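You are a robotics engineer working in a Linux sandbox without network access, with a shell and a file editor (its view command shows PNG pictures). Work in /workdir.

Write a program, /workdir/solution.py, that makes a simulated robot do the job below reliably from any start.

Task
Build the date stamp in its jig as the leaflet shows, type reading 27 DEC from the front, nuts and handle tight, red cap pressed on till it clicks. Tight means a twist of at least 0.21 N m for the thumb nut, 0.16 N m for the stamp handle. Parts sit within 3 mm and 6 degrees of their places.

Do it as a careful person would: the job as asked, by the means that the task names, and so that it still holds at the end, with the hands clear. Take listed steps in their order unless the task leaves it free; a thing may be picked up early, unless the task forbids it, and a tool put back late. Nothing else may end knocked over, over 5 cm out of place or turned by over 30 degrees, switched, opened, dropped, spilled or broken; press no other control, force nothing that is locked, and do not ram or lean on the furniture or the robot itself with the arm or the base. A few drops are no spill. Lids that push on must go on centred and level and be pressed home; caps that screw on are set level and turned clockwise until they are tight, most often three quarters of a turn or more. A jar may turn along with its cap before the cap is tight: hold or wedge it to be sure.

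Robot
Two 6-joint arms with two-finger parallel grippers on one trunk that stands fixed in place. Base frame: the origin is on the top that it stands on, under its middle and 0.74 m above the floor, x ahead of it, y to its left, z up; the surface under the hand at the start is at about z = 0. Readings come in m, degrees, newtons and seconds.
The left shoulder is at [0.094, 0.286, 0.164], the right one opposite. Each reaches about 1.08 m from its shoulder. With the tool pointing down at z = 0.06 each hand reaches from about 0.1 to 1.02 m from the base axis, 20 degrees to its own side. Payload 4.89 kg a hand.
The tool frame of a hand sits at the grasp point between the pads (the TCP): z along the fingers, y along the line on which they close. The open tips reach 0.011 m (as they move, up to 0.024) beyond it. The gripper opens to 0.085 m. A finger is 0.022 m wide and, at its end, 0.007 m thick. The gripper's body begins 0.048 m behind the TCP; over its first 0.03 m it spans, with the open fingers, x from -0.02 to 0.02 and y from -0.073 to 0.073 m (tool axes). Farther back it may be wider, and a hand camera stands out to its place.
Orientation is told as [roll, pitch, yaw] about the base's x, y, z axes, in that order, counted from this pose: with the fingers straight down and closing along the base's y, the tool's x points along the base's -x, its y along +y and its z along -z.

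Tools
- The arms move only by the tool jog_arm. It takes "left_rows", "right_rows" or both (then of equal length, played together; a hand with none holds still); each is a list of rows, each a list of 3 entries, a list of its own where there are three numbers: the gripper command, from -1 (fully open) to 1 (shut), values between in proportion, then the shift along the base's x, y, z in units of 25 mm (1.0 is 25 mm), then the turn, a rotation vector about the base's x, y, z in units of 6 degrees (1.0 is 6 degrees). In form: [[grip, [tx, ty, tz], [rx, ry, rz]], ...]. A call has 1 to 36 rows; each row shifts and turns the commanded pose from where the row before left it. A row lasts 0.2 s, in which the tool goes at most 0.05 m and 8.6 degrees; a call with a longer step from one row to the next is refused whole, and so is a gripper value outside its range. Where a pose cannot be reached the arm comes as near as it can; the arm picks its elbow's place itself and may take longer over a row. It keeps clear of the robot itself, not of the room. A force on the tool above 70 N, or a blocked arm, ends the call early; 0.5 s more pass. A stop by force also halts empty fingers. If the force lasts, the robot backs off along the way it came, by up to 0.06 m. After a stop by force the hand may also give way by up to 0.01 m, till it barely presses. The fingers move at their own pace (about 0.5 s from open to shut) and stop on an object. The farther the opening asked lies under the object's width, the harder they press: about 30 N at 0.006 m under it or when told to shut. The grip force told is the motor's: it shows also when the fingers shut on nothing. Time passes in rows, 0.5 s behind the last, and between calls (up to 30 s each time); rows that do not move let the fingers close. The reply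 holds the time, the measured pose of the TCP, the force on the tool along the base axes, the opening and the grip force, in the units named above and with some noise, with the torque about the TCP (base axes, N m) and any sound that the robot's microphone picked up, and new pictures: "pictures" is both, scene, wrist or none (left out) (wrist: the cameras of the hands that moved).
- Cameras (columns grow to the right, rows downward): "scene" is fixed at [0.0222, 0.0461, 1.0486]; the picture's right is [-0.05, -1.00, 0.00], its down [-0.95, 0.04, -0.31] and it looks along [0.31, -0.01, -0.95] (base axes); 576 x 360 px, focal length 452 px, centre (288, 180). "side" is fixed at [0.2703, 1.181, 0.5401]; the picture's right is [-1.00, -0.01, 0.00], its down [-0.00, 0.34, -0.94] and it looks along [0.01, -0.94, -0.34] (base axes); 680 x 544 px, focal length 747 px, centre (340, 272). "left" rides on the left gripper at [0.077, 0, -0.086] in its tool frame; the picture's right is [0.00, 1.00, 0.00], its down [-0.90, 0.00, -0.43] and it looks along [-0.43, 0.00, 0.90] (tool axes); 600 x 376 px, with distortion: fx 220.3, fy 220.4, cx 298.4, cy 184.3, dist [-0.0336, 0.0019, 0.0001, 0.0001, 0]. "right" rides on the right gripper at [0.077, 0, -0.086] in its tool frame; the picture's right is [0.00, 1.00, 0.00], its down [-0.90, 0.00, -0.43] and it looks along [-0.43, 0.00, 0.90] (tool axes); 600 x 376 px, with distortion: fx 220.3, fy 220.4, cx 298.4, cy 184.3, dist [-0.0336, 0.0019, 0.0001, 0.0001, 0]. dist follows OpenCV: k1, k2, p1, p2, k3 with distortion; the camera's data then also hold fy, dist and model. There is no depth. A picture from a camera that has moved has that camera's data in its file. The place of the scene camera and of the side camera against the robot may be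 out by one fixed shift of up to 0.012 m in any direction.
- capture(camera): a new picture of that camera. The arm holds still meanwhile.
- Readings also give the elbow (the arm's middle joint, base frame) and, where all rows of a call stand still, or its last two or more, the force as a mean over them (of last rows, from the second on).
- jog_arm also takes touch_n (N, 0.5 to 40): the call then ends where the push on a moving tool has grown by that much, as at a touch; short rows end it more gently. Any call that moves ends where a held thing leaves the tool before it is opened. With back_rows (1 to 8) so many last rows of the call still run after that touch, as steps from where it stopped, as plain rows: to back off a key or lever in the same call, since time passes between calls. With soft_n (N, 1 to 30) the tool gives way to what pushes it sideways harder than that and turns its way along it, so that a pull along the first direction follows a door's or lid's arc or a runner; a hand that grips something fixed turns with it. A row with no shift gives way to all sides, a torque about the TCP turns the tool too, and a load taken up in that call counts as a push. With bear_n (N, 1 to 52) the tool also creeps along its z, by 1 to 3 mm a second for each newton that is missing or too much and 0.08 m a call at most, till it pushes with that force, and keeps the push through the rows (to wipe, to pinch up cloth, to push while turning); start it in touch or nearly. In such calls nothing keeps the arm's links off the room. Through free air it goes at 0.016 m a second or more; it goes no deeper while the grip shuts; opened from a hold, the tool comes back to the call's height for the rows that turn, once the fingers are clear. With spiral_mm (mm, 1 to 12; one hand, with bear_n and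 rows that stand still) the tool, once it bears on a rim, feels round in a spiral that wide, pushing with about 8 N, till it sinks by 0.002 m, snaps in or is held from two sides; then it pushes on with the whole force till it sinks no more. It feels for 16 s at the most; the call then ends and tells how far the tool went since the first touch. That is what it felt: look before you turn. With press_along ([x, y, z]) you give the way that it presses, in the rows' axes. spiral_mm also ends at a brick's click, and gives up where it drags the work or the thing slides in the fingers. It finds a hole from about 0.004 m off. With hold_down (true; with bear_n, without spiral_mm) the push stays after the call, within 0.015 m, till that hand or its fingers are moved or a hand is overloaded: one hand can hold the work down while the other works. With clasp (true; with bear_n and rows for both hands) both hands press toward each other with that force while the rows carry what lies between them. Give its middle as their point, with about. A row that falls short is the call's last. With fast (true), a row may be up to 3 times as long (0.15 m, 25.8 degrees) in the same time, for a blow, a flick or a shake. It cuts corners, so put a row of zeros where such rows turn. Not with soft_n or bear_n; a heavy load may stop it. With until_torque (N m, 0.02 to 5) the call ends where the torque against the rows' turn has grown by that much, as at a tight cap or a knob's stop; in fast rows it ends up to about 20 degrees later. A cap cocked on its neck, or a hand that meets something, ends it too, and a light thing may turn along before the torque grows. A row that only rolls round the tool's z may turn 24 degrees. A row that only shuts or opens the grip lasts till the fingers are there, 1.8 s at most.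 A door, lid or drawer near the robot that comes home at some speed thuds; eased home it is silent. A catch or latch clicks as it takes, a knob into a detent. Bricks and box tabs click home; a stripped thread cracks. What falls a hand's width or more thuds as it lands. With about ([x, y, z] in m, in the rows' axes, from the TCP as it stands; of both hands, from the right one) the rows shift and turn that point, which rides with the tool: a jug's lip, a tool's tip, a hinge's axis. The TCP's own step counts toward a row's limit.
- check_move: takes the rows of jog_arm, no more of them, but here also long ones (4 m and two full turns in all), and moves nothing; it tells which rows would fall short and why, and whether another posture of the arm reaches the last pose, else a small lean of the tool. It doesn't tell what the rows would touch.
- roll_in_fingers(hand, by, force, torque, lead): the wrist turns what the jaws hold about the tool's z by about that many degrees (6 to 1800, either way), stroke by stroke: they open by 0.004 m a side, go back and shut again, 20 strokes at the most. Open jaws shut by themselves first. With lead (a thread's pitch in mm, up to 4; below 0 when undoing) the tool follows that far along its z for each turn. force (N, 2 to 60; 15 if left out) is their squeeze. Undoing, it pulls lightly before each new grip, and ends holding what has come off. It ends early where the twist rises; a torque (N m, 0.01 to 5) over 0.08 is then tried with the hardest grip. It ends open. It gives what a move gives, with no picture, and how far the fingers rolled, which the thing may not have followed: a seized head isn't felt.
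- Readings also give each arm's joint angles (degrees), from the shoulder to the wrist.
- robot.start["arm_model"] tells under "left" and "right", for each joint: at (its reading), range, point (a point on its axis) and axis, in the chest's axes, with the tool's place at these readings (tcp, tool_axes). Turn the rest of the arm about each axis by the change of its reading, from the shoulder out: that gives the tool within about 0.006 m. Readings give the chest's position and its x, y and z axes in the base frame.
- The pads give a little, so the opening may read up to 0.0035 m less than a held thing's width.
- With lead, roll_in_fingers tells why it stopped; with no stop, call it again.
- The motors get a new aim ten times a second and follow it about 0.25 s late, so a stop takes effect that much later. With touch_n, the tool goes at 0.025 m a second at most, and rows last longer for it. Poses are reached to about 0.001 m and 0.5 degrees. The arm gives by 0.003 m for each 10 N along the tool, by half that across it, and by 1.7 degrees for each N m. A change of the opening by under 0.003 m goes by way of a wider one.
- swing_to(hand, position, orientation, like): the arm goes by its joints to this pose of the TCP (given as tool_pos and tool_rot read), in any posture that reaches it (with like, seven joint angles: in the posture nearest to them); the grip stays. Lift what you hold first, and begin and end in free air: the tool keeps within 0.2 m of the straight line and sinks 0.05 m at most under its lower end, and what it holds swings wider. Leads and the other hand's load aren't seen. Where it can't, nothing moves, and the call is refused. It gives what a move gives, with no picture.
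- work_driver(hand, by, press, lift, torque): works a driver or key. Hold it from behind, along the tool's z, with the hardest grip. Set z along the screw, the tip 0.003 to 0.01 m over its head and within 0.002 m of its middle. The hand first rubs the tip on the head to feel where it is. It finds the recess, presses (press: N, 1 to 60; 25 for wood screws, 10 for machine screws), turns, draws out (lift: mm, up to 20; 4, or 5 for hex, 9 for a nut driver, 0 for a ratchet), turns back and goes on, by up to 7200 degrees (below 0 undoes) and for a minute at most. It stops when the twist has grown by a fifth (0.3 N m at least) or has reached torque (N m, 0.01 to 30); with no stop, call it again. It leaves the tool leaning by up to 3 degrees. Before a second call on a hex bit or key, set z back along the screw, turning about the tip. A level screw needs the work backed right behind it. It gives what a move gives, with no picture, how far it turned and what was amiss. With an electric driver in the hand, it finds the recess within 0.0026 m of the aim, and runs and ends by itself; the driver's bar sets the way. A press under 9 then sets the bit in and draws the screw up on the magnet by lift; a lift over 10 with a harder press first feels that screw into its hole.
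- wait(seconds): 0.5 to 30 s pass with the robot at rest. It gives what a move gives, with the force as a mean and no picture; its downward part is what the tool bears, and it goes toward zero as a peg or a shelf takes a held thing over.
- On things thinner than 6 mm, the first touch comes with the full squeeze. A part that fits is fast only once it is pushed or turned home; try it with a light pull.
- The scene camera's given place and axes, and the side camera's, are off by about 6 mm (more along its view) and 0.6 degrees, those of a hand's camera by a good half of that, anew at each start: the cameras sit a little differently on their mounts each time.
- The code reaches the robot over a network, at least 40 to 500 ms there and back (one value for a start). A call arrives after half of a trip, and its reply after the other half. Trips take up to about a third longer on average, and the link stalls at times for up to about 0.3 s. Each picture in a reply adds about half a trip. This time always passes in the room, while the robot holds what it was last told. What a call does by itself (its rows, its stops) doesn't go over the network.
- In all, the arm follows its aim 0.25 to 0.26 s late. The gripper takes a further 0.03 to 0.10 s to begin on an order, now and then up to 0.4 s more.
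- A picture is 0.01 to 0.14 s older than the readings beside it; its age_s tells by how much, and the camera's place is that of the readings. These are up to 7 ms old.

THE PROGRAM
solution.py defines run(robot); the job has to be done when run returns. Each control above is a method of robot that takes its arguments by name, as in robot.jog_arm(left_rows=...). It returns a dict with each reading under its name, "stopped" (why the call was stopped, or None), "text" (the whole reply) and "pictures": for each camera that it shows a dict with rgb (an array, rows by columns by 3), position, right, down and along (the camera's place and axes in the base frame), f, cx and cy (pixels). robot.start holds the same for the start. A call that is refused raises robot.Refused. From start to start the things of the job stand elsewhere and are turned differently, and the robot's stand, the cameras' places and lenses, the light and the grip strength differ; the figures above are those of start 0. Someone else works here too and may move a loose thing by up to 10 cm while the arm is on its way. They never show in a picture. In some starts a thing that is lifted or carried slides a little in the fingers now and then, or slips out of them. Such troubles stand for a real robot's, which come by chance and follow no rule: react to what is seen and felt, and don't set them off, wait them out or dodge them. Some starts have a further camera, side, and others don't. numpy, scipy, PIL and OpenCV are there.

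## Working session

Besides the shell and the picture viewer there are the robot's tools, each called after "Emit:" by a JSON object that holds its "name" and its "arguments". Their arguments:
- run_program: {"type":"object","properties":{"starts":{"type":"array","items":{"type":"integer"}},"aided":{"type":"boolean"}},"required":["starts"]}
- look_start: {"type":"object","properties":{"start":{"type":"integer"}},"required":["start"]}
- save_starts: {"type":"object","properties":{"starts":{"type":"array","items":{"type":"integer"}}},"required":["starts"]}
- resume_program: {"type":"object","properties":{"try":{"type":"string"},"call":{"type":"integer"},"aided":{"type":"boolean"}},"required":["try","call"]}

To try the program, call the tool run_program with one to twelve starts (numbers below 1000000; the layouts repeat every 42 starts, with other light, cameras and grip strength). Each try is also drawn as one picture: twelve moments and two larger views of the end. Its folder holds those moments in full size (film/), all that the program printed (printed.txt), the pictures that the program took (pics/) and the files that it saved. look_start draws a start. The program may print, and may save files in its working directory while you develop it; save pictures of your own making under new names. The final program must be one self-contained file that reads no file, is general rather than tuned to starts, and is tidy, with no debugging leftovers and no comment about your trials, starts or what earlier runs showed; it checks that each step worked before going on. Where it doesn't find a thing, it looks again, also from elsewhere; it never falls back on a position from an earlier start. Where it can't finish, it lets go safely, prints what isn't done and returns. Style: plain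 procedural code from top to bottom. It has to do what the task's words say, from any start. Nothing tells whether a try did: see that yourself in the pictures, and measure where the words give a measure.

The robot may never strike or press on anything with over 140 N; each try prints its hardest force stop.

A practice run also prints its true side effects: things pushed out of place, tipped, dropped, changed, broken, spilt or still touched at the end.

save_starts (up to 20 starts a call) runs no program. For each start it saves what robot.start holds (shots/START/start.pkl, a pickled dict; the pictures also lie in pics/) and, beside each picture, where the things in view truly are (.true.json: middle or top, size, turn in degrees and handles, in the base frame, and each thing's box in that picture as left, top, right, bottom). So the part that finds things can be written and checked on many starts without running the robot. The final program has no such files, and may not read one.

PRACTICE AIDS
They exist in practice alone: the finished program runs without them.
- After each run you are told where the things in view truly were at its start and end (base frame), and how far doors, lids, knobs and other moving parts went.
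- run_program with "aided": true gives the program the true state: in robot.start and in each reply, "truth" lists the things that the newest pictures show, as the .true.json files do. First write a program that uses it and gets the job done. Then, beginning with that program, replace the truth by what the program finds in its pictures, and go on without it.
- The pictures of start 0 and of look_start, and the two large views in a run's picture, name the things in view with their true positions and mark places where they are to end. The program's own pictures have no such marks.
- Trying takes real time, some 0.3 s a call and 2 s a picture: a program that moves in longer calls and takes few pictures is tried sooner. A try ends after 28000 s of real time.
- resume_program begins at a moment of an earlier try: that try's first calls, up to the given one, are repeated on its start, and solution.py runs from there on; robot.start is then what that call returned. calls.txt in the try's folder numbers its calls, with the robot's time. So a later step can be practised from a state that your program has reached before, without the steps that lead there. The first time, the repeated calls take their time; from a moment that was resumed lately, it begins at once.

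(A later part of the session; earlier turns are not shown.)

```bash
cd /workdir && cat src/p50_fit.py src/p55_signs.py src/p57_lie.py
```

```text
# ---------------------------------------------------------------------------
# Fitting a shape's edges to pictures.
# ---------------------------------------------------------------------------

def in_the_way(view, things, place, radius):
    """Those things that may hide something of that radius at a place."""
    eye = camera(view)[:3, 3]
    return [item for item in things if item["shape"]["pieces"]
            and distance_to_link(middle_of(item)[None], eye, place) < item["shape"]["radius"] + radius]


def seen_edges(view, form, T, screens):
    """A shape's edge points that a view shows: their places, their spots in the picture, the way across
    each edge there (outward, on the outline), their lengths in pixels, and which are on the outline."""
    eye = camera(view)[:3, 3]
    local_eye = carry(inverse(T), eye)
    rays = unit(local_eye - form["points"])
    facing1, facing2 = (rays * form["face1"]).sum(1), (rays * form["face2"]).sum(1)
    outline = np.minimum(facing1, facing2) < 0.08
    index = np.flatnonzero((np.maximum(facing1, facing2) > 0.08) & (outline | ~form["smooth"]))
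    index = index[~hidden(form["pieces"], form["points"][index], local_eye)]
    for item in screens:
        into = inverse(item["pose"])
        points = carry(into @ T, form["points"][index])
        index = index[~hidden(item["shape"]["pieces"], points, carry(into, eye), 1.2)]
    offsets = np.stack([0 * form["along"], form["along"] / 2, (form["face1"] + form["face2"]) / 2])[:, index]
    places = carry(T, form["points"][index] + offsets)
    spots, further, outer = project(view, places)
    across = unit(further - spots)[:, ::-1] * (1, -1)
    across *= np.where((across * (outer - spots)).sum(1, keepdims=True) < 0, -1, 1)
    keep = in_view(view, spots)
    length = 2 * np.linalg.norm(further - spots, axis=1) * form["share"][index]
    return places[0][keep], spots[keep], across[keep], length[keep], outline[index][keep]


def tone_and_colour(view, colour):
    """The picture's tones, and its likeness to a colour, spread a little as colours fade toward an edge.
    The brown handle has a brass foot."""
    if view.get("colour") != colour:
        alike = [likeness(view["tint"], one) for one in ((colour, "brass") if colour == "brown" else (colour,))]
        view["colour"], view["layers"] = colour, np.dstack([view["tone"], cv2.dilate(np.max(alike, 0), None)])
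    return view["layers"]


def support(view, colour, spots, across, outline, span):
    """From 0 to about 1, how well the picture bears out an edge at each spot."""
    outer, inner = (sample(tone_and_colour(view, colour), spots + side * span * across) for side in (1, -1))
    contrast = np.sqrt(((outer[..., :3] - inner[..., :3]) ** 2).sum(-1))
    contrast /= contrast + 12
    return np.where(outline, 0.7 * contrast + 0.45 * inner[..., 3] - 0.2 * outer[..., 3], 1.3 * contrast - 0.25)


def judge(views, item, things):
    """The evidence for a thing at its pose, the mean support that its edges find, and their length."""
    total = length = 0.0
    for view in views:
        screens = in_the_way(view, things, middle_of(item), item["shape"]["radius"])
        _, spots, across, lengths, outline = seen_edges(view, item["shape"], item["pose"], screens)
        if outline.any():
            lengths = lengths * (outline | (cKDTree(spots[outline]).query(spots)[0] > 2.5))
        total += lengths @ support(view, COLOUR_OF[item["kind"]], spots, across, outline, 1.3)
        length += lengths.sum()
    return {"evidence": total - 0.4 * length, "support": total / (length + 5), "length": length}


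def edge_misses(view, item, things, reach):
    """Looks across each seen edge for the real one. Gives the edge's places, how far off the real one is
    (pixels), how that changes as the place moves, and how sure it is."""
    screens = in_the_way(view, things, middle_of(item), item["shape"]["radius"])
    places, spots, across, lengths, outline = seen_edges(view, item["shape"], item["pose"], screens)
    steps = np.arange(-reach - 1, reach + 1.01, 0.25)
    profile = sample(tone_and_colour(view, COLOUR_OF[item["kind"]]), spots[:, None] + across[:, None] * steps[:, None])
    change = profile[:, 6:] - profile[:, :-6]
    strength, steps = np.linalg.norm(change[..., :3], axis=2), steps[3:-3]
    peak = (strength[:, 1:-1] >= strength[:, :-2]) & (strength[:, 1:-1] > strength[:, 2:])
    coloured_within = (profile[:, :-6, 3] + 0.6) * np.where(change[..., 3] > 0.25, 0.5, 1)
    merit = peak * np.sqrt(strength[:, 1:-1]) * np.exp(-(steps[1:-1] / reach) ** 2)
    merit *= np.where(outline[:, None], coloured_within[:, 1:-1], 1)
    best, row = merit.argmax(1) + 1, np.arange(len(spots))
    before, at, after = (strength[row, best + k] for k in (-1, 0, 1))
    misses = steps[best] + 0.25 * np.clip((before - after) / (2 * (before - 2 * at + after) - 1e-6), -1, 1)
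    slopes = ((project(view, places + 0.1 * np.eye(3)[:, None]) - spots) * across).sum(2).T / 0.1
    weights = np.clip((at - 3) / 15, 0, 1) * (merit.max(1) > 0) * np.sqrt(lengths)
    return places, misses, slopes, weights


def levers(places, slopes, centre):
    """How the misses change with a shift (mm) and a turn (degrees) about a centre."""
    return np.hstack([slopes, np.radians(np.cross(places - centre, slopes))])


def robust_step(J, misses, weights, reach, stiffness, pull):
    """The least-squares step that heeds stray edges little; springs of some stiffness pull toward a guess."""
    step = np.zeros(J.shape[1])
    for _ in range(6):
        w = weights / (1 + ((misses - J @ step) / (0.3 * reach)) ** 2)
        step = np.linalg.solve(J.T @ (J * w[:, None]) + stiffness, J.T @ (w * misses) + stiffness @ pull)
    return step


def nudged(T, step, centre):
    return pose(centre + step[:3], step[3:]) @ shifted(T, -centre)


LOOSE = np.diag([0.01, 0.01, 0.01, 0.004, 0.004, 0.004])
LEVEL = np.diag([0.01, 0.01, 0.01, 1e6, 1e6, 0.004])
STANDING = np.diag([0.01, 0.01, 1e6, 1e6, 1e6, 0.004])
FIRM = np.diag([8.0, 8.0, 1e6, 1e6, 1e6, 8.0])


def refine(views, item, things, stiffness=LOOSE, reaches=(4, 3, 2, 1.5, 1.5)):
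    """The thing, moved to where its edges meet those in the pictures."""
    guess, item = item, dict(item)
    for reach in reaches:
        found = [edge_misses(view, item, things, reach) for view in views]
        places, misses, slopes, weights = (np.concatenate(column) for column in zip(*found))
        centre = middle_of(item)
        pull = np.concatenate([middle_of(guess) - centre, turn_between(item["pose"], guess["pose"])])
        step = robust_step(levers(places, slopes, centre), misses, weights, reach, stiffness, pull)
        item["pose"] = nudged(item["pose"], step, centre)
    return dict(item, **judge(views, item, things))


def scan(views, kind, things, place, turns, spans, count=2):
    """The most promising poses for a part with its core near a place, turned in one of the given ways."""
    form = SHAPES[kind]
    shifts = np.stack(np.meshgrid(*[np.linspace(-s, s, 2 * int(np.ceil(s / 2.6)) + 1) for s in spans]), -1).reshape(-1, 3)
    looks = [(view, project(view, place + shifts) - project(view, place),
              in_the_way(view, things, place, 1.3 * form["radius"]),
              np.clip(1.6 * view["focal"][0] / np.linalg.norm(camera(view)[:3, 3] - place), 1.3, 2.5)) for view in views]
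    found = []
    for turn in turns:
        T = shifted(turn, place - carry(turn, CORES[kind]))
        sunk = np.maximum(0, -2 - shifts[:, 2] - carry(T, form["corners"])[:, 2].min())
        evidence = -10 * len(views) * sunk
        for view, slides, screens, span in looks:
            _, spots, across, lengths, outline = (a[::2] for a in seen_edges(view, form, T, screens))
            evidence += (support(view, COLOUR_OF[kind], spots + slides[:, None], across, outline, span) - 0.4) @ lengths
        found.append((evidence.max(), shifted(T, shifts[evidence.argmax()])))
    return [thing(kind, T) for _, T in sorted(found, key=lambda pair: -pair[0])[:count]]


def calibrate(job, views):
    """Finds how the cameras sit on the hands, together with the places of what stands still on the table."""
    standing = [item for item in job["things"] if item["kind"] in ("jig", "frame", "case", "board")]
    hands = list(SIDES)
    mount_spring = np.diag([0.06, 0.06, 0.06, 6.0, 6.0, 6.0])
    stiffness = block_diag(*[mount_spring] * len(hands), *[STANDING] * len(standing))
    for reach in (7, 5, 4, 3, 2, 1.5, 1.5):
        rows, all_misses, all_weights = [], [], []
        for view in views:
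            C, first = camera(view), 6 * hands.index(view["hand"])
            for k, item in enumerate(standing, len(hands)):
                places, misses, slopes, weights = edge_misses(view, item, others(job, item), reach)
                J = np.zeros((len(misses), len(stiffness)))
                J[:, 6 * k:6 * k + 6] = levers(places, slopes, middle_of(item))
                J[:, first:first + 6] = -levers(places, slopes, C[:3, 3]) @ block_diag(C[:3, :3], C[:3, :3])
                rows.append(J)
                all_misses.append(misses)
                all_weights.append(weights)
        pull = np.zeros((len(stiffness) // 6, 6))
        pull[:len(hands)] = [[*-job["mount"][hand][:3, 3], *turn_between(job["mount"][hand], np.eye(4))] for hand in hands]
        steps = robust_step(np.vstack(rows), np.concatenate(all_misses), np.concatenate(all_weights), reach,
                            stiffness, pull.ravel()).reshape(-1, 6)
        for hand, step in zip(hands, steps):
            job["mount"][hand] = job["mount"][hand] @ pose(step[:3], step[3:])
        for item, step in zip(standing, steps[len(hands):]):
            item["pose"] = nudged(item["pose"], step, middle_of(item))
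    return np.median(np.abs(np.concatenate(all_misses)))


# ---------------------------------------------------------------------------
# Reading the sign on a type block.
# ---------------------------------------------------------------------------

# The signs as strokes of a pen, in mm from the middle of the block's top.
SIGNS = {
    "1": [[(-4.3, 4.3), (0.1, 6.8), (0.1, -6.5)], [(-4.5, -6.6), (4.6, -6.6)]],
    "2": [[(-4, 4), (-2.6, 6.1), (0, 6.8), (2.6, 6), (3.6, 3.6), (2.4, 1), (-2, -3), (-4, -6.5), (4.4, -6.5)]],
    "5": [[(3.8, 6.5), (-3.2, 6.5), (-3.8, 0.6), (0.6, 1.6), (3.2, 0.4), (4.2, -2.4), (3.2, -5.4), (0, -6.7),
           (-2.8, -6), (-4.2, -4.4)]],
    "7": [[(-4.3, 6.4), (4.2, 6.4), (1.2, 1.4), (-0.6, -2.6), (-1.4, -6.6)]],
    "C": [[(5.4, 3.8), (3.4, 6), (0, 6.7), (-3.2, 5.8), (-5.4, 3), (-5.8, 0), (-5.4, -3), (-3.2, -5.8), (0, -6.7),
           (3.4, -6), (5.6, -3.6)]],
    "D": [[(-5.2, -6.5), (-5.2, 6.5), (0.6, 6.5), (3.8, 5), (5.6, 2), (5.6, -2), (3.8, -5), (0.6, -6.5), (-5.2, -6.5)]],
    "E": [[(5.4, 6.5), (-4.8, 6.5), (-4.8, -6.5), (5.6, -6.5)], [(-4.8, 0.1), (4.6, 0.1)]],
    "N": [[(-5.2, -6.6), (-5.2, 6.6), (5.2, -6.6), (5.2, 6.6)]],
}
# The faces that bear the sign: the sign's middle, its right and its up, and its size.
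SIGN_FACES = [((0, 0, 40), (1, 0, 0), (0, 1, 0), 1.0), ((0, -12, 29.9), (1, 0, 0), (0, 0, 1), 0.97),
              ((0, 12, 29.5), (-1, 0, 0), (0, 0, 1), 0.57)]


@lru_cache
def drawn_sign(sign, size, blur):
    """The sign, dark on light, on 16 x 17 mm at two pixels a mm."""
    canvas = np.full((240, 240), 255, np.uint8)
    strokes = [np.round(119.5 + 10 * size * np.array(stroke) * (1, -1)).astype(np.int32) for stroke in SIGNS[sign]]
    cv2.polylines(canvas, strokes, False, 0, int(24 * size))
    soft = cv2.GaussianBlur(canvas.astype(np.float32), (0, 0), 10 * blur)
    return cv2.resize(soft, (48, 48), interpolation=cv2.INTER_AREA)[7:41, 8:40]


def sign_matches(views, T, things):
    """How well each sign matches what the pictures show on a block at the pose T."""
    across, up = np.meshgrid(np.arange(-8.75, 8.8, 0.5), np.arange(9.25, -9.3, -0.5))
    matches, total = np.zeros(len(SIGNS)), 0.0
    for view in views:
        eye = camera(view)[:3, 3]
        for middle, right, top, size in SIGN_FACES:
            points = carry(T, middle + across[..., None] * right + up[..., None] * top)
            corners, centre = points[::9, ::7].reshape(-1, 3), carry(T, middle)
            facing = unit(eye - centre) @ T[:3, :3] @ np.cross(right, top)
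            if facing < 0.25 or not in_view(view, project(view, corners)).all():
                continue
            if any(hidden(item["shape"]["pieces"], carry(inverse(item["pose"]), corners),
                          carry(inverse(item["pose"]), eye), 1.2).mean() > 0.15
                   for item in in_the_way(view, things, centre, 12)):
                continue
            grain = np.linalg.norm(eye - centre) / view["focal"][0] / np.sqrt(facing)
            face = sample(view["tone"], project(view, points))[..., 0].copy()
            weight = (size / grain) ** 2
            total += weight
            matches += [weight * cv2.matchTemplate(face, drawn_sign(sign, size, round(4 * grain) / 5 + 0.1),
                                                   cv2.TM_CCOEFF_NORMED).max() for sign in SIGNS]
    return matches / (total + 0.1)


def read_sign(views, item, things):
    """The block with its sign, and with its front toward its -y if the sign is clear.
    The clearness of the sign counts as evidence; a block that lies may show less of it."""
    poses = [item["pose"] @ pose(turn=UP * spin) for spin in (0, 90, 180, 270)]
    matches = np.array([sign_matches(views, T, things) for T in poses])
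    way, which = np.unravel_index(matches.argmax(), matches.shape)
    if matches.max() < 0.7:
        way = 0
    item = dict(item, pose=poses[way])
    if way % 2:
        item = refine(views, item, things, LEVEL, (3, 2, 1.5))
    bonus = 0.3 * (matches.max() - 0.8 if item["pose"][2, 2] > 0.7 else np.clip(matches.max() - 0.6, -0.3, 0))
    return dict(item, sign=list(SIGNS)[which], match=matches.max(), matches=dict(zip(SIGNS, matches.max(0))),
                support=item["support"] + bonus, evidence=item["evidence"] + bonus * item["length"])


# ---------------------------------------------------------------------------
# How a part lies.
# ---------------------------------------------------------------------------

def tipped(tilts, spins=(0,)):
    """Turns that spin a thing about its own axis and tip it over by each tilt, toward so many headings."""
    return [pose(turn=UP * yaw) @ pose(turn=(tilt, 0, 0)) @ pose(turn=UP * spin)
            for tilt, count in tilts for yaw in np.arange(count) * 360 / count for spin in spins]


# The ways in which each part may lie, the likelier ones first.
WAYS_TO_LIE = {
    "block": [tipped([(0, 1)], range(0, 180, 12)),
              tipped([(90, 24)], (0, 90)) + tipped([(180, 1)], range(0, 180, 15)),
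              tipped([(25, 6), (50, 10), (70, 12), (115, 12), (150, 6)], (0, 45, 90, 135))],
    "nut": [tipped([(0, 1), (20, 6), (48, 10), (180, 1)]), tipped([(70, 12), (92, 12), (125, 10), (160, 6)])],
    "cap": [tipped([(0, 1), (22, 8), (180, 1)]), tipped([(50, 10), (90, 16), (130, 10), (158, 6)])],
    "handle": [tipped([(0, 1), (12, 8)]), tipped([(30, 12), (55, 20), (82, 30), (98, 30), (125, 20), (180, 1)])],
}
# The support at which a fit needs no rival, and the least that a fit may have from close by and from afar.
GOOD_SUPPORT = {"block": 0.64, "plate": 0.62, "nut": 0.7, "handle": 0.6, "cap": 0.74}
FAIR_SUPPORT = {"block": 0.52, "plate": 0.6, "nut": 0.58, "handle": 0.5, "cap": 0.58}
LEAST_SUPPORT = 0.46


def above_flat_ground(item, things):
    """How high a part is over its ground; None where the ground is uneven and might prop it up."""
    corners = carry(item["pose"], item["shape"]["corners"])
    rim = corners + 2 * unit((corners - middle_of(item)) * (1, 1, 0))
    rim[:, 2] = corners[:, 2].min() + 6
    heights = gaps(things, rim) - 6
    return heights.mean() if np.ptp(heights) < 1.5 and abs(heights.mean()) < 4.5 else None


def aligned(T, axis, onto, centre):
    """The pose, turned about a centre by the least that brings an axis onto another."""
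    return nudged(T, np.concatenate([np.zeros(3), unit(np.cross(axis, onto)) * angle(axis, onto)]), centre)


def doubted(item, things):
    """The fit, counting for less if it floats or is sunk, or is a cap that leans so far that it would topple."""
    points = carry(item["pose"], item["shape"]["points"])
    in_pocket = item["kind"] == "block" and item["pose"][2, 2] > 0.7
    sunk = -gaps([other for other in things if other["shape"]["pieces"] and not in_pocket], points).min()
    toppling = item["kind"] == "cap" and 0.2 < abs(item["pose"][2, 2]) < 0.8
    afloat = gaps([other for other in things if other["kind"] != "leaflet"], points).min()
    doubt = 0.08 * sum([afloat > 3, afloat > 12, afloat > 24, sunk > 3.5, sunk > 7, toppling])
    return dict(item, support=item["support"] - doubt, evidence=item["evidence"] - doubt * item["length"])


def levelled(views, item, things):
    """The part set square to the table, if it must be so or if the pictures allow it as well as its tilt."""
    axes = item["pose"][:3, :3].T if item["kind"] == "block" else item["pose"][:3, 2:3].T
    axis = max(np.vstack([axes, -axes]), key=lambda a: a[2])
    if angle(axis, UP) > (60 if item["kind"] in ("block", "cap") else 30):
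        return item
    if item["kind"] == "plate" and abs(item["pose"][2, 0]) > np.sin(np.radians(3)):
        return item
    level = refine(views, dict(item, pose=aligned(item["pose"], axis, UP, middle_of(item))), things, LEVEL, (4, 3, 2, 1.5))
    height = above_flat_ground(level, things)
    if height is not None:
        return refine(views, dict(level, pose=shifted(level["pose"], -height * UP)), things, STANDING, (2, 1.5))
    if item["kind"] == "cap" and gaps(things, carry(level["pose"], [(0, 0, 0), (0, 0, 15)])).min() > 2:
        return item
    return level if level["evidence"] > 0.9 * item["evidence"] else item


def fitted(views, guess, things):
    """The part as the pictures show it, starting from a guess."""
    item = doubted(levelled(views, refine(views, guess, things), things), things)
    return read_sign(views, item, things) if item["kind"] == "block" else item


def turned_over(item):
    core = np.array(CORES[item["kind"]])
    return dict(item, pose=item["pose"] @ pose(core, (180, 0, 0)) @ pose(-core))


def locate(views, kind, things, places, ways, spans):
    """The best fit for a part near some places. Less likely ones are tried while the fit is not good enough."""
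    fits = []
    for turns in ways:
        for place in places:
            fits += [fitted(views, guess, things) for guess in scan(views, kind, things, place, turns, spans)]
            fits += [fitted(views, turned_over(fit), things) for fit in fits[-2:] if kind == "nut" and abs(fit["pose"][2, 2]) < 0.6]
            best = max(fits, key=lambda item: item["evidence"])
            if best["support"] > GOOD_SUPPORT[kind]:
                return best
            if best["support"] < LEAST_SUPPORT - 0.05:
                break
    return best
```

```bash
cd /workdir && cat src/p60_find.py src/p70_look.py
```

```text
# ---------------------------------------------------------------------------
# Finding everything on the table.
# ---------------------------------------------------------------------------

def best_oblong(image, step, wide, deep, yaws):
    """Where a map best shows an oblong with nothing round it: the match, the cell and the yaw."""
    half = int((np.hypot(wide, deep) / 2 + 16) / step)
    cells = np.stack(np.meshgrid(*[np.arange(-half, half + 1) * step] * 2, indexing="ij"), -1)
    best = (-np.inf, None, None)
    for yaw in yaws:
        outside = np.maximum(np.abs(cells @ heading(yaw)[:2]) - wide / 2, np.abs(cells @ heading(yaw + 90)[:2]) - deep / 2)
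        inner, border = np.clip(0.5 - outside / step, 0, 1) * (outside > -22), (outside > step / 2) & (outside < 14)
        match = cv2.filter2D(image, -1, (inner / inner.sum() - 0.8 * border / border.sum()).astype(np.float32))
        if match.max() > best[0]:
            best = (match.max(), np.unravel_index(match.argmax(), match.shape), yaw)
    return best


def edge_map(views, grid):
    """The edges that the views agree on at the points of a grid, as the squares of their slopes along x and y."""
    total, count = np.zeros(grid.shape, np.float32), np.ones(grid.shape[:2] + (1,), np.float32)
    for view in views:
        spots = project(view, grid)
        seen = cv2.erode(in_view(view, spots).view(np.uint8), np.ones((3, 3), np.uint8))[..., None]
        dx, dy = np.gradient(sample(view["tone"], spots)[..., 0])
        total += seen * np.dstack([dx * dx, 2 * dx * dy, dy * dy]) / (dx * dx + dy * dy + 16)[..., None]
        count += seen
    return total / count


def find_table(job, views):
    """The table's side edges; the right one runs along a wall."""
    grid = np.stack(np.meshgrid(np.arange(90, 400, 4.0), np.arange(-900, 900, 3.0), [0], indexing="ij"), -1)[:, :, 0]
    share = np.percentile(votes(views, grid, ["table"])[0], 85, axis=0) > 0.5
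    runs = ndimage.label(ndimage.binary_closing(share, np.ones(20)))[0]
    span = grid[0, runs == np.bincount(runs[runs > 0]).argmax(), 1]
    foot = grid[:, np.abs(grid[0, :, 1] - span.min() + 8) < 22]
    job["table"].update(right=float(foot[0, edge_map(views, foot)[..., 2].mean(0).argmax(), 1]), left=float(span.max()))


def find_fixture(job, views, kind, wide, deep, height):
    grid = table_grid(job, height, 3)
    image = votes(views, grid, [COLOUR_OF[kind]] + ["cream"] * (kind == "case")).sum(0).astype(np.float32)
    image *= gaps(job["things"], grid.reshape(-1, 3) * (1, 1, 0) + 5 * UP).reshape(image.shape) > 4
    if kind == "leaflet":
        image = cv2.morphologyEx(image, cv2.MORPH_CLOSE, np.ones((5, 5)))
        image *= 1 - np.roll(image, int(deep / 3), 0)
    match, cell, yaw = best_oblong(image, 3, wide, deep, np.arange(-135, -44, 2.0))
    T = pose(grid[cell] * (1, 1, 0), UP * yaw)
    if kind == "leaflet":
        T = T @ pose((0, (193 - deep) / 2, 0))
    return [refine(views, thing(kind, T), [], STANDING, (3, 2, 1.5))] if match > 0.25 else []


def find_shirt(job, views):
    """The cloth, as the cloud of the points that all views show green; also without its soft outer layer."""
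    grid = np.stack([table_grid(job, z, 8) for z in range(4, 165, 10)])
    blobs = ndimage.label(votes(views, grid, ["green"], 1.5)[0] > 0.72)[0]
    if not blobs.any():
        return []
    cloth = blobs == np.bincount(blobs[blobs > 0]).argmax()
    cloud, core = grid[cloth], grid[ndimage.binary_erosion(cloth, np.ones((1, 3, 3)))]
    middle = cloud.mean(0)
    return [thing("shirt", np.eye(4), {"pieces": [], "cloud": cKDTree(cloud), "core": cKDTree(core), "middle": middle,
                                       "radius": np.linalg.norm(cloud - middle, axis=1).max()})]


def find_surroundings(job, views):
    """The table, the jig with its frame, and what else is not a part. The stamp is kept as far as it is built."""
    job["things"] = [item for item in job["things"] if item["fitted"]]
    if not job["things"]:
        find_table(job, views)
        for jig in find_fixture(job, views, "jig", 240, 84, 28):
            job["things"] = [dict(thing(kind, jig["pose"]), fitted=True) for kind in ("jig", "frame")]
    for kind, wide, deep, height in (("board", 230, 120, 8), ("case", 160, 110, 26), ("leaflet", 420, 18, 0)):
        job["things"] += find_fixture(job, views, kind, wide, deep, height)
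    for leaflet in all_of(job, "leaflet"):
        job["table"]["back"] = carry(leaflet["pose"], leaflet["shape"]["corners"])[:, 0].max() + 10
    job["things"] += find_shirt(job, views)


def best_views(views, place, count=6):
    """The views that show a place from nearest and most from above."""
    showing = [view for view in views if in_view(view, project(view, place + ring(12, 0, 4))).all()]
    rays = [camera(view)[:3, 3] - place for view in showing]
    return [showing[k] for k in np.argsort([np.linalg.norm(ray) / max(unit(ray)[2], 0.1) ** 2 for ray in rays])[:count]]


def open_ground(job, grid):
    """Which points are clear of the wall, the robot's feet and the leaflet, whose pictures show the parts too."""
    x, y, table = grid[..., 0], grid[..., 1], job["table"]
    clear = (np.hypot(x, y) > 60) & (x > 45) & (y > table["right"] + 12) & (y < table["left"] - 25)
    for shoulder in job["shoulder"].values():
        clear &= np.linalg.norm(grid[..., :2] - shoulder[:2], axis=-1) > 80
    for leaflet in all_of(job, "leaflet"):
        clear &= distance_to(leaflet["shape"], leaflet["pose"], grid.reshape(-1, 3)).reshape(clear.shape) > 8
    return clear


HEIGHTS = {"handle": range(12, 125, 8), "cap": range(6, 145, 6), "nut": range(8, 90, 6), "block": range(10, 72, 6)}


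def colour_peaks(job, views, kind, near, within):
    """Places where the views agree on a part's colour, the clearest first."""
    grid = np.stack([table_grid(job, z, 4) for z in HEIGHTS[kind]])
    grid = grid[:, np.abs(grid[0, :, 0, 0] - near[0]) < within][:, :, np.abs(grid[0, 0, :, 1] - near[1]) < within]
    if not grid.size:
        return []
    vote = ndimage.gaussian_filter(votes(views, grid, [COLOUR_OF[kind]])[0], (0.6, 1.5, 1.5), mode="nearest")
    peaks = (vote == ndimage.maximum_filter(vote, (len(grid), 7, 7))) & (vote > 0.2)
    places = grid[peaks][np.argsort(-vote[peaks])].astype(float)
    return places[open_ground(job, places)]


def best_strip(job, views, height):
    """The place and yaw of the clearest strip of steel, of the plate's size, at a height."""
    grid = table_grid(job, height, 3)
    edges, steel = edge_map(views, grid), votes(views, grid, ["steel"])[0].astype(np.float32) * open_ground(job, grid)
    for frame in all_of(job, "frame") if height < 50 else ():
        steel *= (np.abs(carry(inverse(frame["pose"]), grid)[..., :2]) > (100, 30)).any(-1)
    cells = np.stack(np.meshgrid(*[np.arange(-105, 106, 3)] * 2, indexing="ij"), -1)
    best = (-np.inf, None, None)
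    for yaw in np.arange(0, 180, 2.5):
        x, y, _ = heading(yaw)
        u, v = cells @ (x, y), cells @ (-y, x)
        lengthwise, crosswise = edges @ np.float32([y * y, -x * y, x * x]), edges @ np.float32([x * x, x * y, y * y])
        one_side, other_side, ends, inside = (cv2.filter2D(image, -1, np.float32(mask / mask.sum())) for image, mask in (
            (lengthwise, np.exp(-((v - 14) / 2.5) ** 2) * (abs(u) < 92)),
            (lengthwise, np.exp(-((v + 14) / 2.5) ** 2) * (abs(u) < 92)),
            (crosswise, np.exp(-((abs(u) - 95) / 3) ** 2) * (abs(v) < 13)), (steel, (abs(u) < 92) & (abs(v) < 12))))
        match = (np.minimum(one_side, other_side) + 0.4 * ends) * np.sqrt(np.maximum(inside, 0))
        if match.max() > best[0]:
            best = (match.max(), grid[np.unravel_index(match.argmax(), match.shape)].astype(float), yaw)
    return best[1:]


def plate_turns(yaw):
    return [pose(turn=UP * (yaw + more)) @ pose(turn=(0, pitch, 0)) for more in (-2, 0, 2) for pitch in range(-20, 21, 4)]


def roughness(views, plate):
    """How much the brightness changes from point to point over the plate's top, which is plain."""
    face = carry(plate["pose"], [(x, y, 8) for x in range(-72, 73, 3) for y in (-7, 0, 7) if abs(x) > 12])
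    tones = [sample(view["tone"], spots[in_view(view, spots)])[:, 0] for view in views for spots in [project(view, face)]]
    return np.abs(np.diff(np.concatenate(tones + [[0.0, 0.0]]))).mean()


def find_plate(job, views, things):
    """The best fit for the plate, at whatever height it lies."""
    fits = []
    for height in (8, 18, 30, 44, 62):
        place, yaw = best_strip(job, views, height)
        showing = best_views(views, place) or views
        fit = locate(showing, "plate", things, [place + 2.5 * UP], [plate_turns(yaw)], (5, 5, 7))
        fits.append(dict(fit, support=fit["support"] - max(0, roughness(showing, fit) - 4) / 60))
        if fits[-1]["support"] > GOOD_SUPPORT["plate"]:
            break
    return max(fits, key=lambda item: item["support"])


def rivals(kind, things):
    """The parts that one of a kind cannot share its place with: all but the one whose stud goes into it."""
    return [item for item in things if item["kind"] in PARTS and not (item["fitted"] and item["kind"] == STUD_OF.get(kind))]


def overlaps(item, things):
    """Whether a part would lie within another."""
    core = carry(item["pose"], [piece["corners"].mean(0) for piece in item["shape"]["pieces"]])
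    return any(distance_to(other["shape"], other["pose"], core).min() < 1.5 for other in rivals(item["kind"], things))


def find_parts(job, views, kind, count, things, near=(0, 0), within=np.inf):
    """Up to so many parts of a kind, other than those among the known things."""
    if count == 0:
        return []
    if kind == "plate":
        return [item for item in [find_plate(job, views, things)] if item["support"] > LEAST_SUPPORT]
    found = []
    for place in colour_peaks(job, views, kind, near, within)[:count + 10]:
        known = things + found
        showing = best_views(views, place)
        if len(showing) < 2 or gaps(rivals(kind, known), place[None])[0] < 3:
            continue
        spans = (7, 7, 10) if kind == "handle" else (5, 5, 10) if kind == "block" else (5, 5, 5)
        ray = unit(sum(unit(camera(view)[:3, 3] - place) for view in showing))
        places = [place + ray * rise * spans[2] for rise in (0, -1.6, 1.6)]
        item = locate(showing, kind, known, places, WAYS_TO_LIE[kind][:3 if within < np.inf else 2], spans)
        if item["support"] > LEAST_SUPPORT and not overlaps(item, known):
            found.append(item)
        if sum(item["support"] > GOOD_SUPPORT[kind] for item in found) == count:
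            break
    return sorted(found, key=lambda item: -item["support"])[:count]


# ---------------------------------------------------------------------------
# Looking about.
# ---------------------------------------------------------------------------

CAMERA_ON_HAND = (77.0, 0.0, -86.0)
# Places and pitches of the left tool from which its camera sees the table; the right one's are their mirror images.
LOOKOUTS = [((390, 400, 330), 0), ((340, 400, 262), 25), ((340, 210, 262), 25), ((330, 20, 262), 25),
            ((370, 130, 295), 0), ((435, 260, 315), 25)]


def look_round(job):
    """Views of the whole table from both hands; after the first round, from somewhat elsewhere."""
    views, stray = [], bool(job["grey"])
    for hand, side in SIDES.items():
        for (x, y, z), pitch in LOOKOUTS:
            aside, up, yaw = stray * job["chance"].uniform((-70, 0, -25), (70, 25, 25))
            if travel(job, hand, tool_at((x, side * y + aside, z + up), yaw, pitch)):
                views.append(take_view(job, hand))
    if not job["grey"]:
        find_grey(job, views)
    return [balance(job, view) for view in views]


def stations(place, T, offset):
    """Tool poses with a place at an offset in the tool's frame, or farther; the first are turned like T."""
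    yaw = np.degrees(np.arctan2(-T[0, 1], T[1, 1]))
    upright = [tool_at((0, 0, 0), yaw + more) for more in (0, 40, -40, 90, -90, 135, -135, 180)]
    leaning = [[pose(turn=lean * heading(way)) @ turn for turn in upright for way in range(0, 360, 45)] for lean in (25, 42)]
    for turns in [[T] + upright] + leaning:
        for farther, turn in product((0, 40, 90), turns):
            yield shifted(turn, place - carry(turn, np.add(offset, (0, 0, farther))))


def adds_a_side(job, hand, station, place, views):
    """Whether the camera would see a place from above, past its own arm, and from another side than the views do."""
    ray, chain = carry(station, CAMERA_ON_HAND) - place, posture(job, hand, station)["chain"]
    return (angle(ray, UP) < 58 and all(angle(ray, camera(view)[:3, 3] - place) > 15 for view in views)
            and all(distance_to_link(np.linspace(place, place + ray, 8), *chain[k:k + 2]) > 72 for k in range(1, 4)))


def look_at(job, hand, place, T, size=20.0, asides=(65, -65), views=()):
    """Adds views from several sides of something of a size at a place, with the tool turned like T if it can be."""
    views = list(views)
    for aside in asides:
        roomy = (station for station in stations(place, T, (20 + 0.25 * size, aside, 85 + 0.7 * size))
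                 if adds_a_side(job, hand, station, place, views)
                 and room(job, hand, [station], jaw_width(job, hand), job["things"]) > FREE_AIR)
        if any(travel(job, hand, station) for station in islice(roomy, 4)):
            views.append(take_view(job, hand))
            T = tool(job, hand)
    return views


def look_closely(job, hand, item, T):
    """Views of a part from two sides, by the given hand or, where that cannot get there, by the other."""
    place, size = middle_of(item), item["shape"]["radius"]
    views = look_at(job, hand, place, T, size)
    if len(views) < 2:
        views = look_at(job, other_hand(hand), place, tool(job, other_hand(hand)), size, views=views)
    return views


def nearer_hand(place):
    return "left" if place[1] > 0 else "right"


def survey(job):
    """Finds the jig and everything round it. The first time, it also learns how the cameras sit."""
    known = bool(all_of(job, "jig"))
    for _ in range(3):
        views = look_round(job)
        find_surroundings(job, views)
        if all_of(job, "jig"):
            break
    else:
        raise Stuck("the jig is not in sight")
    if not known:
        jig = all_of(job, "jig")[0]
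        for hand in reversed(SIDES):
            for yaw, aside in ((-90, 30), (0, 0), (90, -30)):
                place = carry(jig["pose"], (-45 * np.sign(yaw), 0, FRAME_TOP))
                views += look_at(job, hand, place, tool_at(place, yaw), 50, [aside])
        calibrate(job, views)
        find_table(job, views)
    for kind in PARTS:
        job["things"] += find_parts(job, views, kind, PARTS[kind] - len(all_of(job, kind)), job["things"])


def search_near(job, kind, place):
    """Looks from high up for parts of a kind that have got elsewhere near a place."""
    place, hand = place * (1, 1, 0), nearer_hand(place)
    views = look_at(job, hand, place, tool_at(place), 200, (90, 0, -90))
    job["things"] += find_parts(job, views, kind, PARTS[kind] - len(all_of(job, kind)), job["things"], place, 130)


def sight(job, item, views):
    """Fits a part anew, in whatever way it lies, to views from close by."""
    kind, things = item["kind"], others(job, item)
    yaw = np.degrees(np.arctan2(item["pose"][1, 0], item["pose"][0, 0]))
    ways = [plate_turns(yaw)] if kind == "plate" else WAYS_TO_LIE[kind]
    if len(views) > 1:
        fits = [fitted(views, item, things), locate(views, kind, things, [carry(item["pose"], CORES[kind])], ways, (7, 7, 7))]
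        best = max(fits, key=lambda fit: fit["evidence"] * (1.03 if fit is fits[0] else 1))
        if best["support"] < GOOD_SUPPORT[kind] and kind != "plate":
            near = find_parts(job, views, kind, 1, things, middle_of(item), 30)
            best = max([best] + near, key=lambda fit: fit["evidence"])
        if best["support"] > FAIR_SUPPORT[kind] and not overlaps(best, things):
            return item.update(best)
    raise Lost(f"the {kind} is not where it was")


def confirm(job, item, views):
    """Fits a part to the views once more, and makes sure that the newest shows it unmoved."""
    things = others(job, item)
    fit = fitted(views, item, things)
    newest = refine(views[-1:], fit, things, STANDING, (5, 3, 2, 1.5))
    if newest["support"] < LEAST_SUPPORT - 0.04 or np.linalg.norm(middle_of(newest) - middle_of(fit)) > 2.5:
        raise Lost(f"the {item['kind']} has moved")
    if item["kind"] in ROUND:
        fit["pose"] = pose_from_axes(fit["pose"][:3, 3], item["pose"][:3, 1], fit["pose"][:3, 2])
    item.update(fit)


def check_load(job, hand, view):
    """Finds from a hand's own view how far its load has slid toward the finger tips; the cap may also ride up."""
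    item, T = job["held"][hand], tool(job, hand)
    views, axes = [dict(view, free=free_of(view, finger_boxes(view["width"])[:1]))], block_diag(T[:3, :3], T[:3, :3])
    sliding = axes @ np.diag([1e6, 2, 0.02, 1e6, 1e6, 1e6]) @ axes.T
    fits = [refine(views, dict(item, pose=shifted(item["pose"], slide * T[:3, 2])), others(job, item), sliding, (3, 2, 1.5))
            for slide in range(-6, 13, 3)]
    slide = (middle_of(max(fits, key=lambda fit: fit["evidence"])) - middle_of(item)) @ T[:3, 2]
    slide = slide if item["kind"] == "cap" else max(slide, -item["slid"])
    if abs(slide) > 2:
        item.update(in_hand=shifted(item["in_hand"], slide * UP), slid=item["slid"] + slide)
        follow_load(job, hand)
```

```bash
cd /workdir && cat src/p80_grips.py
```

```text
# ---------------------------------------------------------------------------
# Choosing a grip.
# ---------------------------------------------------------------------------

def hold(place, depth, widths, cost=0.0, turn=(0, 0, 0), slides=(0, 6, -6), floor=-np.inf, lifts=True):
    """A place on a part that the pads can hold: how far the tips reach past it, its width by the way of closing,
    how far off their middle it may lie, the height on the part that the tips must stay above, and whether
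    the part can be lifted by it without swinging."""
    return {"pose": pose(place, turn), "depth": depth, "widths": widths, "cost": cost, "slides": slides,
            "floor": floor, "lifts": lifts}


def all_round(width):
    return dict.fromkeys(range(0, 360, 20), width)


AWKWARD = 6.0    # the cost of a grip that serves only to put the part somewhere better
HOLDS = {"block": [hold((0, 0, 30), 6, {0: 24, 90: 20, 180: 24, 270: 20}),
                   hold((0, 0, 20), 6, {0: 40, 180: 40}, AWKWARD, turn=(90, 0, 0))],
         "plate": [hold((x, 0, 4), 2.5, {0: 28, 180: 28}, abs(x) / 15) for x in (0, 20, -20)]
         + [hold((0, 0, 13), 3.5, all_round(8), AWKWARD, slides=(0, 5, -5, 9, -9), floor=9.4)]
         + [hold((x, 0, 4), 2.5, {0: 28, 180: 28}, AWKWARD, lifts=False) for x in (50, -50, 70, -70, 86, -86)],
         "nut": [hold((0, 0, 10.3), 4.8, all_round(27.6))],
         "handle": [hold((0, 0, 55), 10, all_round(33.6))],
         "cap": [hold((0, 0, 6.5), 4, all_round(31.4), slides=(0, 6, -6, 10, -10))]}
# The turns about its own axis in which a part may sit on its seat.
SPINS = {"block": (0,), "plate": (0, 180), "nut": range(0, 360, 24), "handle": range(0, 360, 24), "cap": range(0, 360, 24)}
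# How high above its seat a part first meets what it goes into or onto.
ENTRY = {"block": 20.0, "plate": 22.0, "nut": 14.0, "handle": 13.0, "cap": 6.0}
# A thread's pitch, how high above the seat it takes, and the twist in N m to which it is tightened.
THREADS = {"nut": {"pitch": 1.0, "run": 6.1, "twist": 0.28}, "handle": {"pitch": 1.25, "run": 4.9, "twist": 0.22}}
# A nut that is tightened alone tips the plate up. So each stops this far short till both are on.
NUT_SLACK = 0.8
STEEPEST = 58.0    # how far the tool may lean from straight down


def seat_pose(seat):
    return seat["base"]["pose"] @ pose(seat["place"])


@lru_cache
def grips(kind):
    """The ways to hold a part, as poses of the tool in the part's frame. Plain ones serve to fit it."""
    leans = [0] + [way * lean for lean in (12, 24, 35, 45, 55, 70, 90, 110, 125, 135, 150, 180) for way in (1, -1)]
    found = []
    for part in HOLDS[kind]:
        for (spin, width), lean, slide, share in product(part["widths"].items(), leans, part["slides"], (1, 0.55, 0.1)):
            tips = part["pose"] @ pose(turn=UP * spin) @ pose(turn=(0, lean, 0)) @ DOWN @ pose((slide, 0, share * part["depth"]))
            if (slide and not lean) or tips[2, 3] - 11 * abs(tips[2, 0]) < part["floor"]:
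                continue
            plain = lean == 0 and share > 0.5 and part["cost"] < AWKWARD
            found.append({"pose": backed(tips, tip_reach(width)), "width": width, "plain": plain, "lifts": part["lifts"],
                          "cost": part["cost"] + AWKWARD * (not plain and part["cost"] < AWKWARD) + abs(lean) / 20
                          + abs(slide) / 8 + 3 * (1 - share) + 2 * (width < part["widths"][0])})
    return found


def seat_tools(job, hand, kind, grip, width, seat, things):
    """The poses of the tool, roomy enough and in the order of its roll, that put a part so held on its seat."""
    rises = (0, 12, ENTRY[kind] + 35)
    tools = [seat_pose(seat) @ pose(turn=UP * spin) @ grip for spin in SPINS[kind]]
    tools = [T for T in tools if angle(T[:3, 2], -UP) < (4 if len(tools) > 2 else 9)
             and room(job, hand, [shifted(T, UP * rise) for rise in rises], width + 10, things) > 0.8]
    return sorted(tools, key=lambda T: posture(job, hand, T)["roll"])


def resting_pose(item, grip, width):
    """The best way to put down a part so held: upright, or on its side, or as it lies now.
    Gives how often it must be put down in all till it stands, and the pose."""
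    cloud, extra = hand_cloud(round(width + 10))
    tilt = angle(item["pose"][:3, 2], UP)
    ways = [(1, np.eye(4))] + [(2, pose(turn=grip[:3, 1] * quarter)) for quarter in (90, -90) if tilt > 110]
    for stages, P in ways + [(2 + (tilt > 110), item["pose"])] * int(tilt > 60):
        P = shifted(P, -UP * carry(P, item["shape"]["corners"])[:, 2].min())
        if angle((P @ grip)[:3, 2], -UP) < STEEPEST and (carry(P @ grip, cloud)[:, 2] - extra).min() > 1.2:
            return stages, P
    return np.inf, None


def approach_for(job, hand, T, width, things):
    """From how far back and how wide open the jaws may come at a grip, and a cost for how tight it is; or None."""
    if room(job, hand, [T, shifted(T, 15 * UP), shifted(T, 35 * UP)], width, things) < 2.5:
        return None
    hover = next((back for back in (65, 45, 30) if room(job, hand, [backed(T, back)], IDLE_WIDTH, things) > FREE_AIR / 2 + 1), 0)
    way_in = [backed(T, back) for back in (5, 15, 30, 48) if back <= hover]
    for cost, spare, needed in ((0, 18, 7.0), (0.7, 16, 4.0), (2, 12, 3.0), (4, 8, 2.0)) if hover else ():
        if room(job, hand, [T], width + spare, things) > 2 and room(job, hand, way_in, width + spare, things) > needed:
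            return {"hover": hover, "opening": width + spare, "cost": cost + (65 - hover) / 5}
    return None


def is_barred(job, hand, T):
    return any(hand == barred and np.allclose(T[:3, :3], B[:3, :3], atol=0.15) and np.allclose(T[:3, 3], B[:3, 3], atol=8)
               for barred, B in job["barred"])


def plan_grip(job, item, seat, things, most=3):
    """The best grip on a part, or None. It serves to fit the part, or else to put it down so many times at most."""
    choices, turned = [], {hand: tool(job, hand)[:3, :3] for hand in SIDES}
    for grip in grips(item["kind"]):
        T = item["pose"] @ grip["pose"]
        if T[2, 2] < -np.cos(np.radians(STEEPEST)) and (grip["plain"] or most):
            for hand, side in SIDES.items():
                swing = (3 - np.trace(T[:3, :3].T @ turned[hand])) / 4
                far_side = np.clip(-side * T[1, 3] / 100, -0.3, 1.5)
                choices.append((grip["cost"] + 3 * (1 + T[2, 2]) + 0.6 * swing + far_side, hand, grip, T))
    best = {"cost": np.inf}
    for cost, hand, grip, T in sorted(choices, key=lambda choice: choice[0]):
        if cost > best["cost"]:
            break
        if is_barred(job, hand, T) or not in_reach(job, hand, T):
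            continue
        direct = grip["plain"] and bool(seat_tools(job, hand, item["kind"], grip["pose"], grip["width"], seat, things))
        stages = 0 if direct else resting_pose(item, grip["pose"], grip["width"])[0]
        if not grip["lifts"]:
            stages = stages + 2 if item["pose"][2, 3] < 3 else np.inf
        cost += AWKWARD * (stages - (not grip["plain"]))
        approach = approach_for(job, hand, T, grip["width"], things) if stages <= most and cost < best["cost"] else None
        if approach is not None and cost + approach["cost"] < best["cost"]:
            best = dict(grip | approach, hand=hand, tool=T, direct=direct, cost=cost + approach["cost"])
    return best if "hand" in best else None


def free_spots(job, hand, item, seat):
    """Poses of the tool that put the part in its hand on the open table, where it can then be taken in a better way."""
    things, grip = others(job, item), inverse(item["in_hand"])
    stages, P = resting_pose(dict(item, pose=item["found"]), item["grip"], item["width"])
    if P is None:
        return
    spots = table_grid(job, 0, 25).reshape(-1, 3).astype(float)
    spots = spots[(spots[:, 0] > 130) & (spots[:, 1] > job["table"]["right"] + 130) & (spots[:, 1] < job["table"]["left"] - 130)]
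    gap = gaps(things, spots + 8 * UP, -np.inf)
    cost = np.linalg.norm(spots - middle_of(item), axis=1) - 4 * np.minimum(gap, 80) + np.abs(spots[:, 0] - 330)
    for spot in spots[gap > 40][np.argsort(cost[gap > 40])][:150]:
        stands = [pose(spot, UP * yaw) @ shifted(P, -carry(P, item["shape"]["middle"]) * (1, 1, 0)) for yaw in range(0, 360, 30)]
        for stand in sorted(stands, key=lambda S: np.linalg.norm(turn_between(tool(job, hand), S @ grip))):
            T = stand @ grip
            if (gaps(things, carry(stand, item["shape"]["points"]), -np.inf).min() > 22
                    and room(job, hand, [shifted(T, 12 * UP), shifted(T, 45 * UP), backed(T, 50)], item["width"] + 12, things) > 11
                    and plan_grip(job, dict(item, pose=stand), seat, things, stages - 1)):
                yield T
                break


def way_to_drag(job, hand, item, seat):
    """Poses of the tool that slide the part in its hand over the table, well into where it can be lifted; or None."""
    here, things, grip = tool(job, hand), others(job, item), item["in_hand"]
    rim = carry(grip, item["shape"]["points"][::2])
    least = min(8.0, gaps(things, carry(here, rim), -np.inf).min() - 1)
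    for turn, far, way in product((0, 15, -15, 35, -35), range(60, 250, 30), range(0, 360, 10)):
        poses = line(here, nudged(here, np.concatenate([far * heading(way), turn * UP]), here[:3, 3]), 10)
        if (all(in_reach(job, hand, T) and gaps(things, carry(T, rim), -np.inf).min() > least for T in poses[::-1])
                and room(job, hand, poses + [backed(poses[-1], 50)], item["width"] + 8, things) > 1.5
                and all(plan_grip(job, dict(item, pose=T @ grip), seat, things, 1) for T in (poses[-4], poses[-1]))):
            return poses
    return None
```

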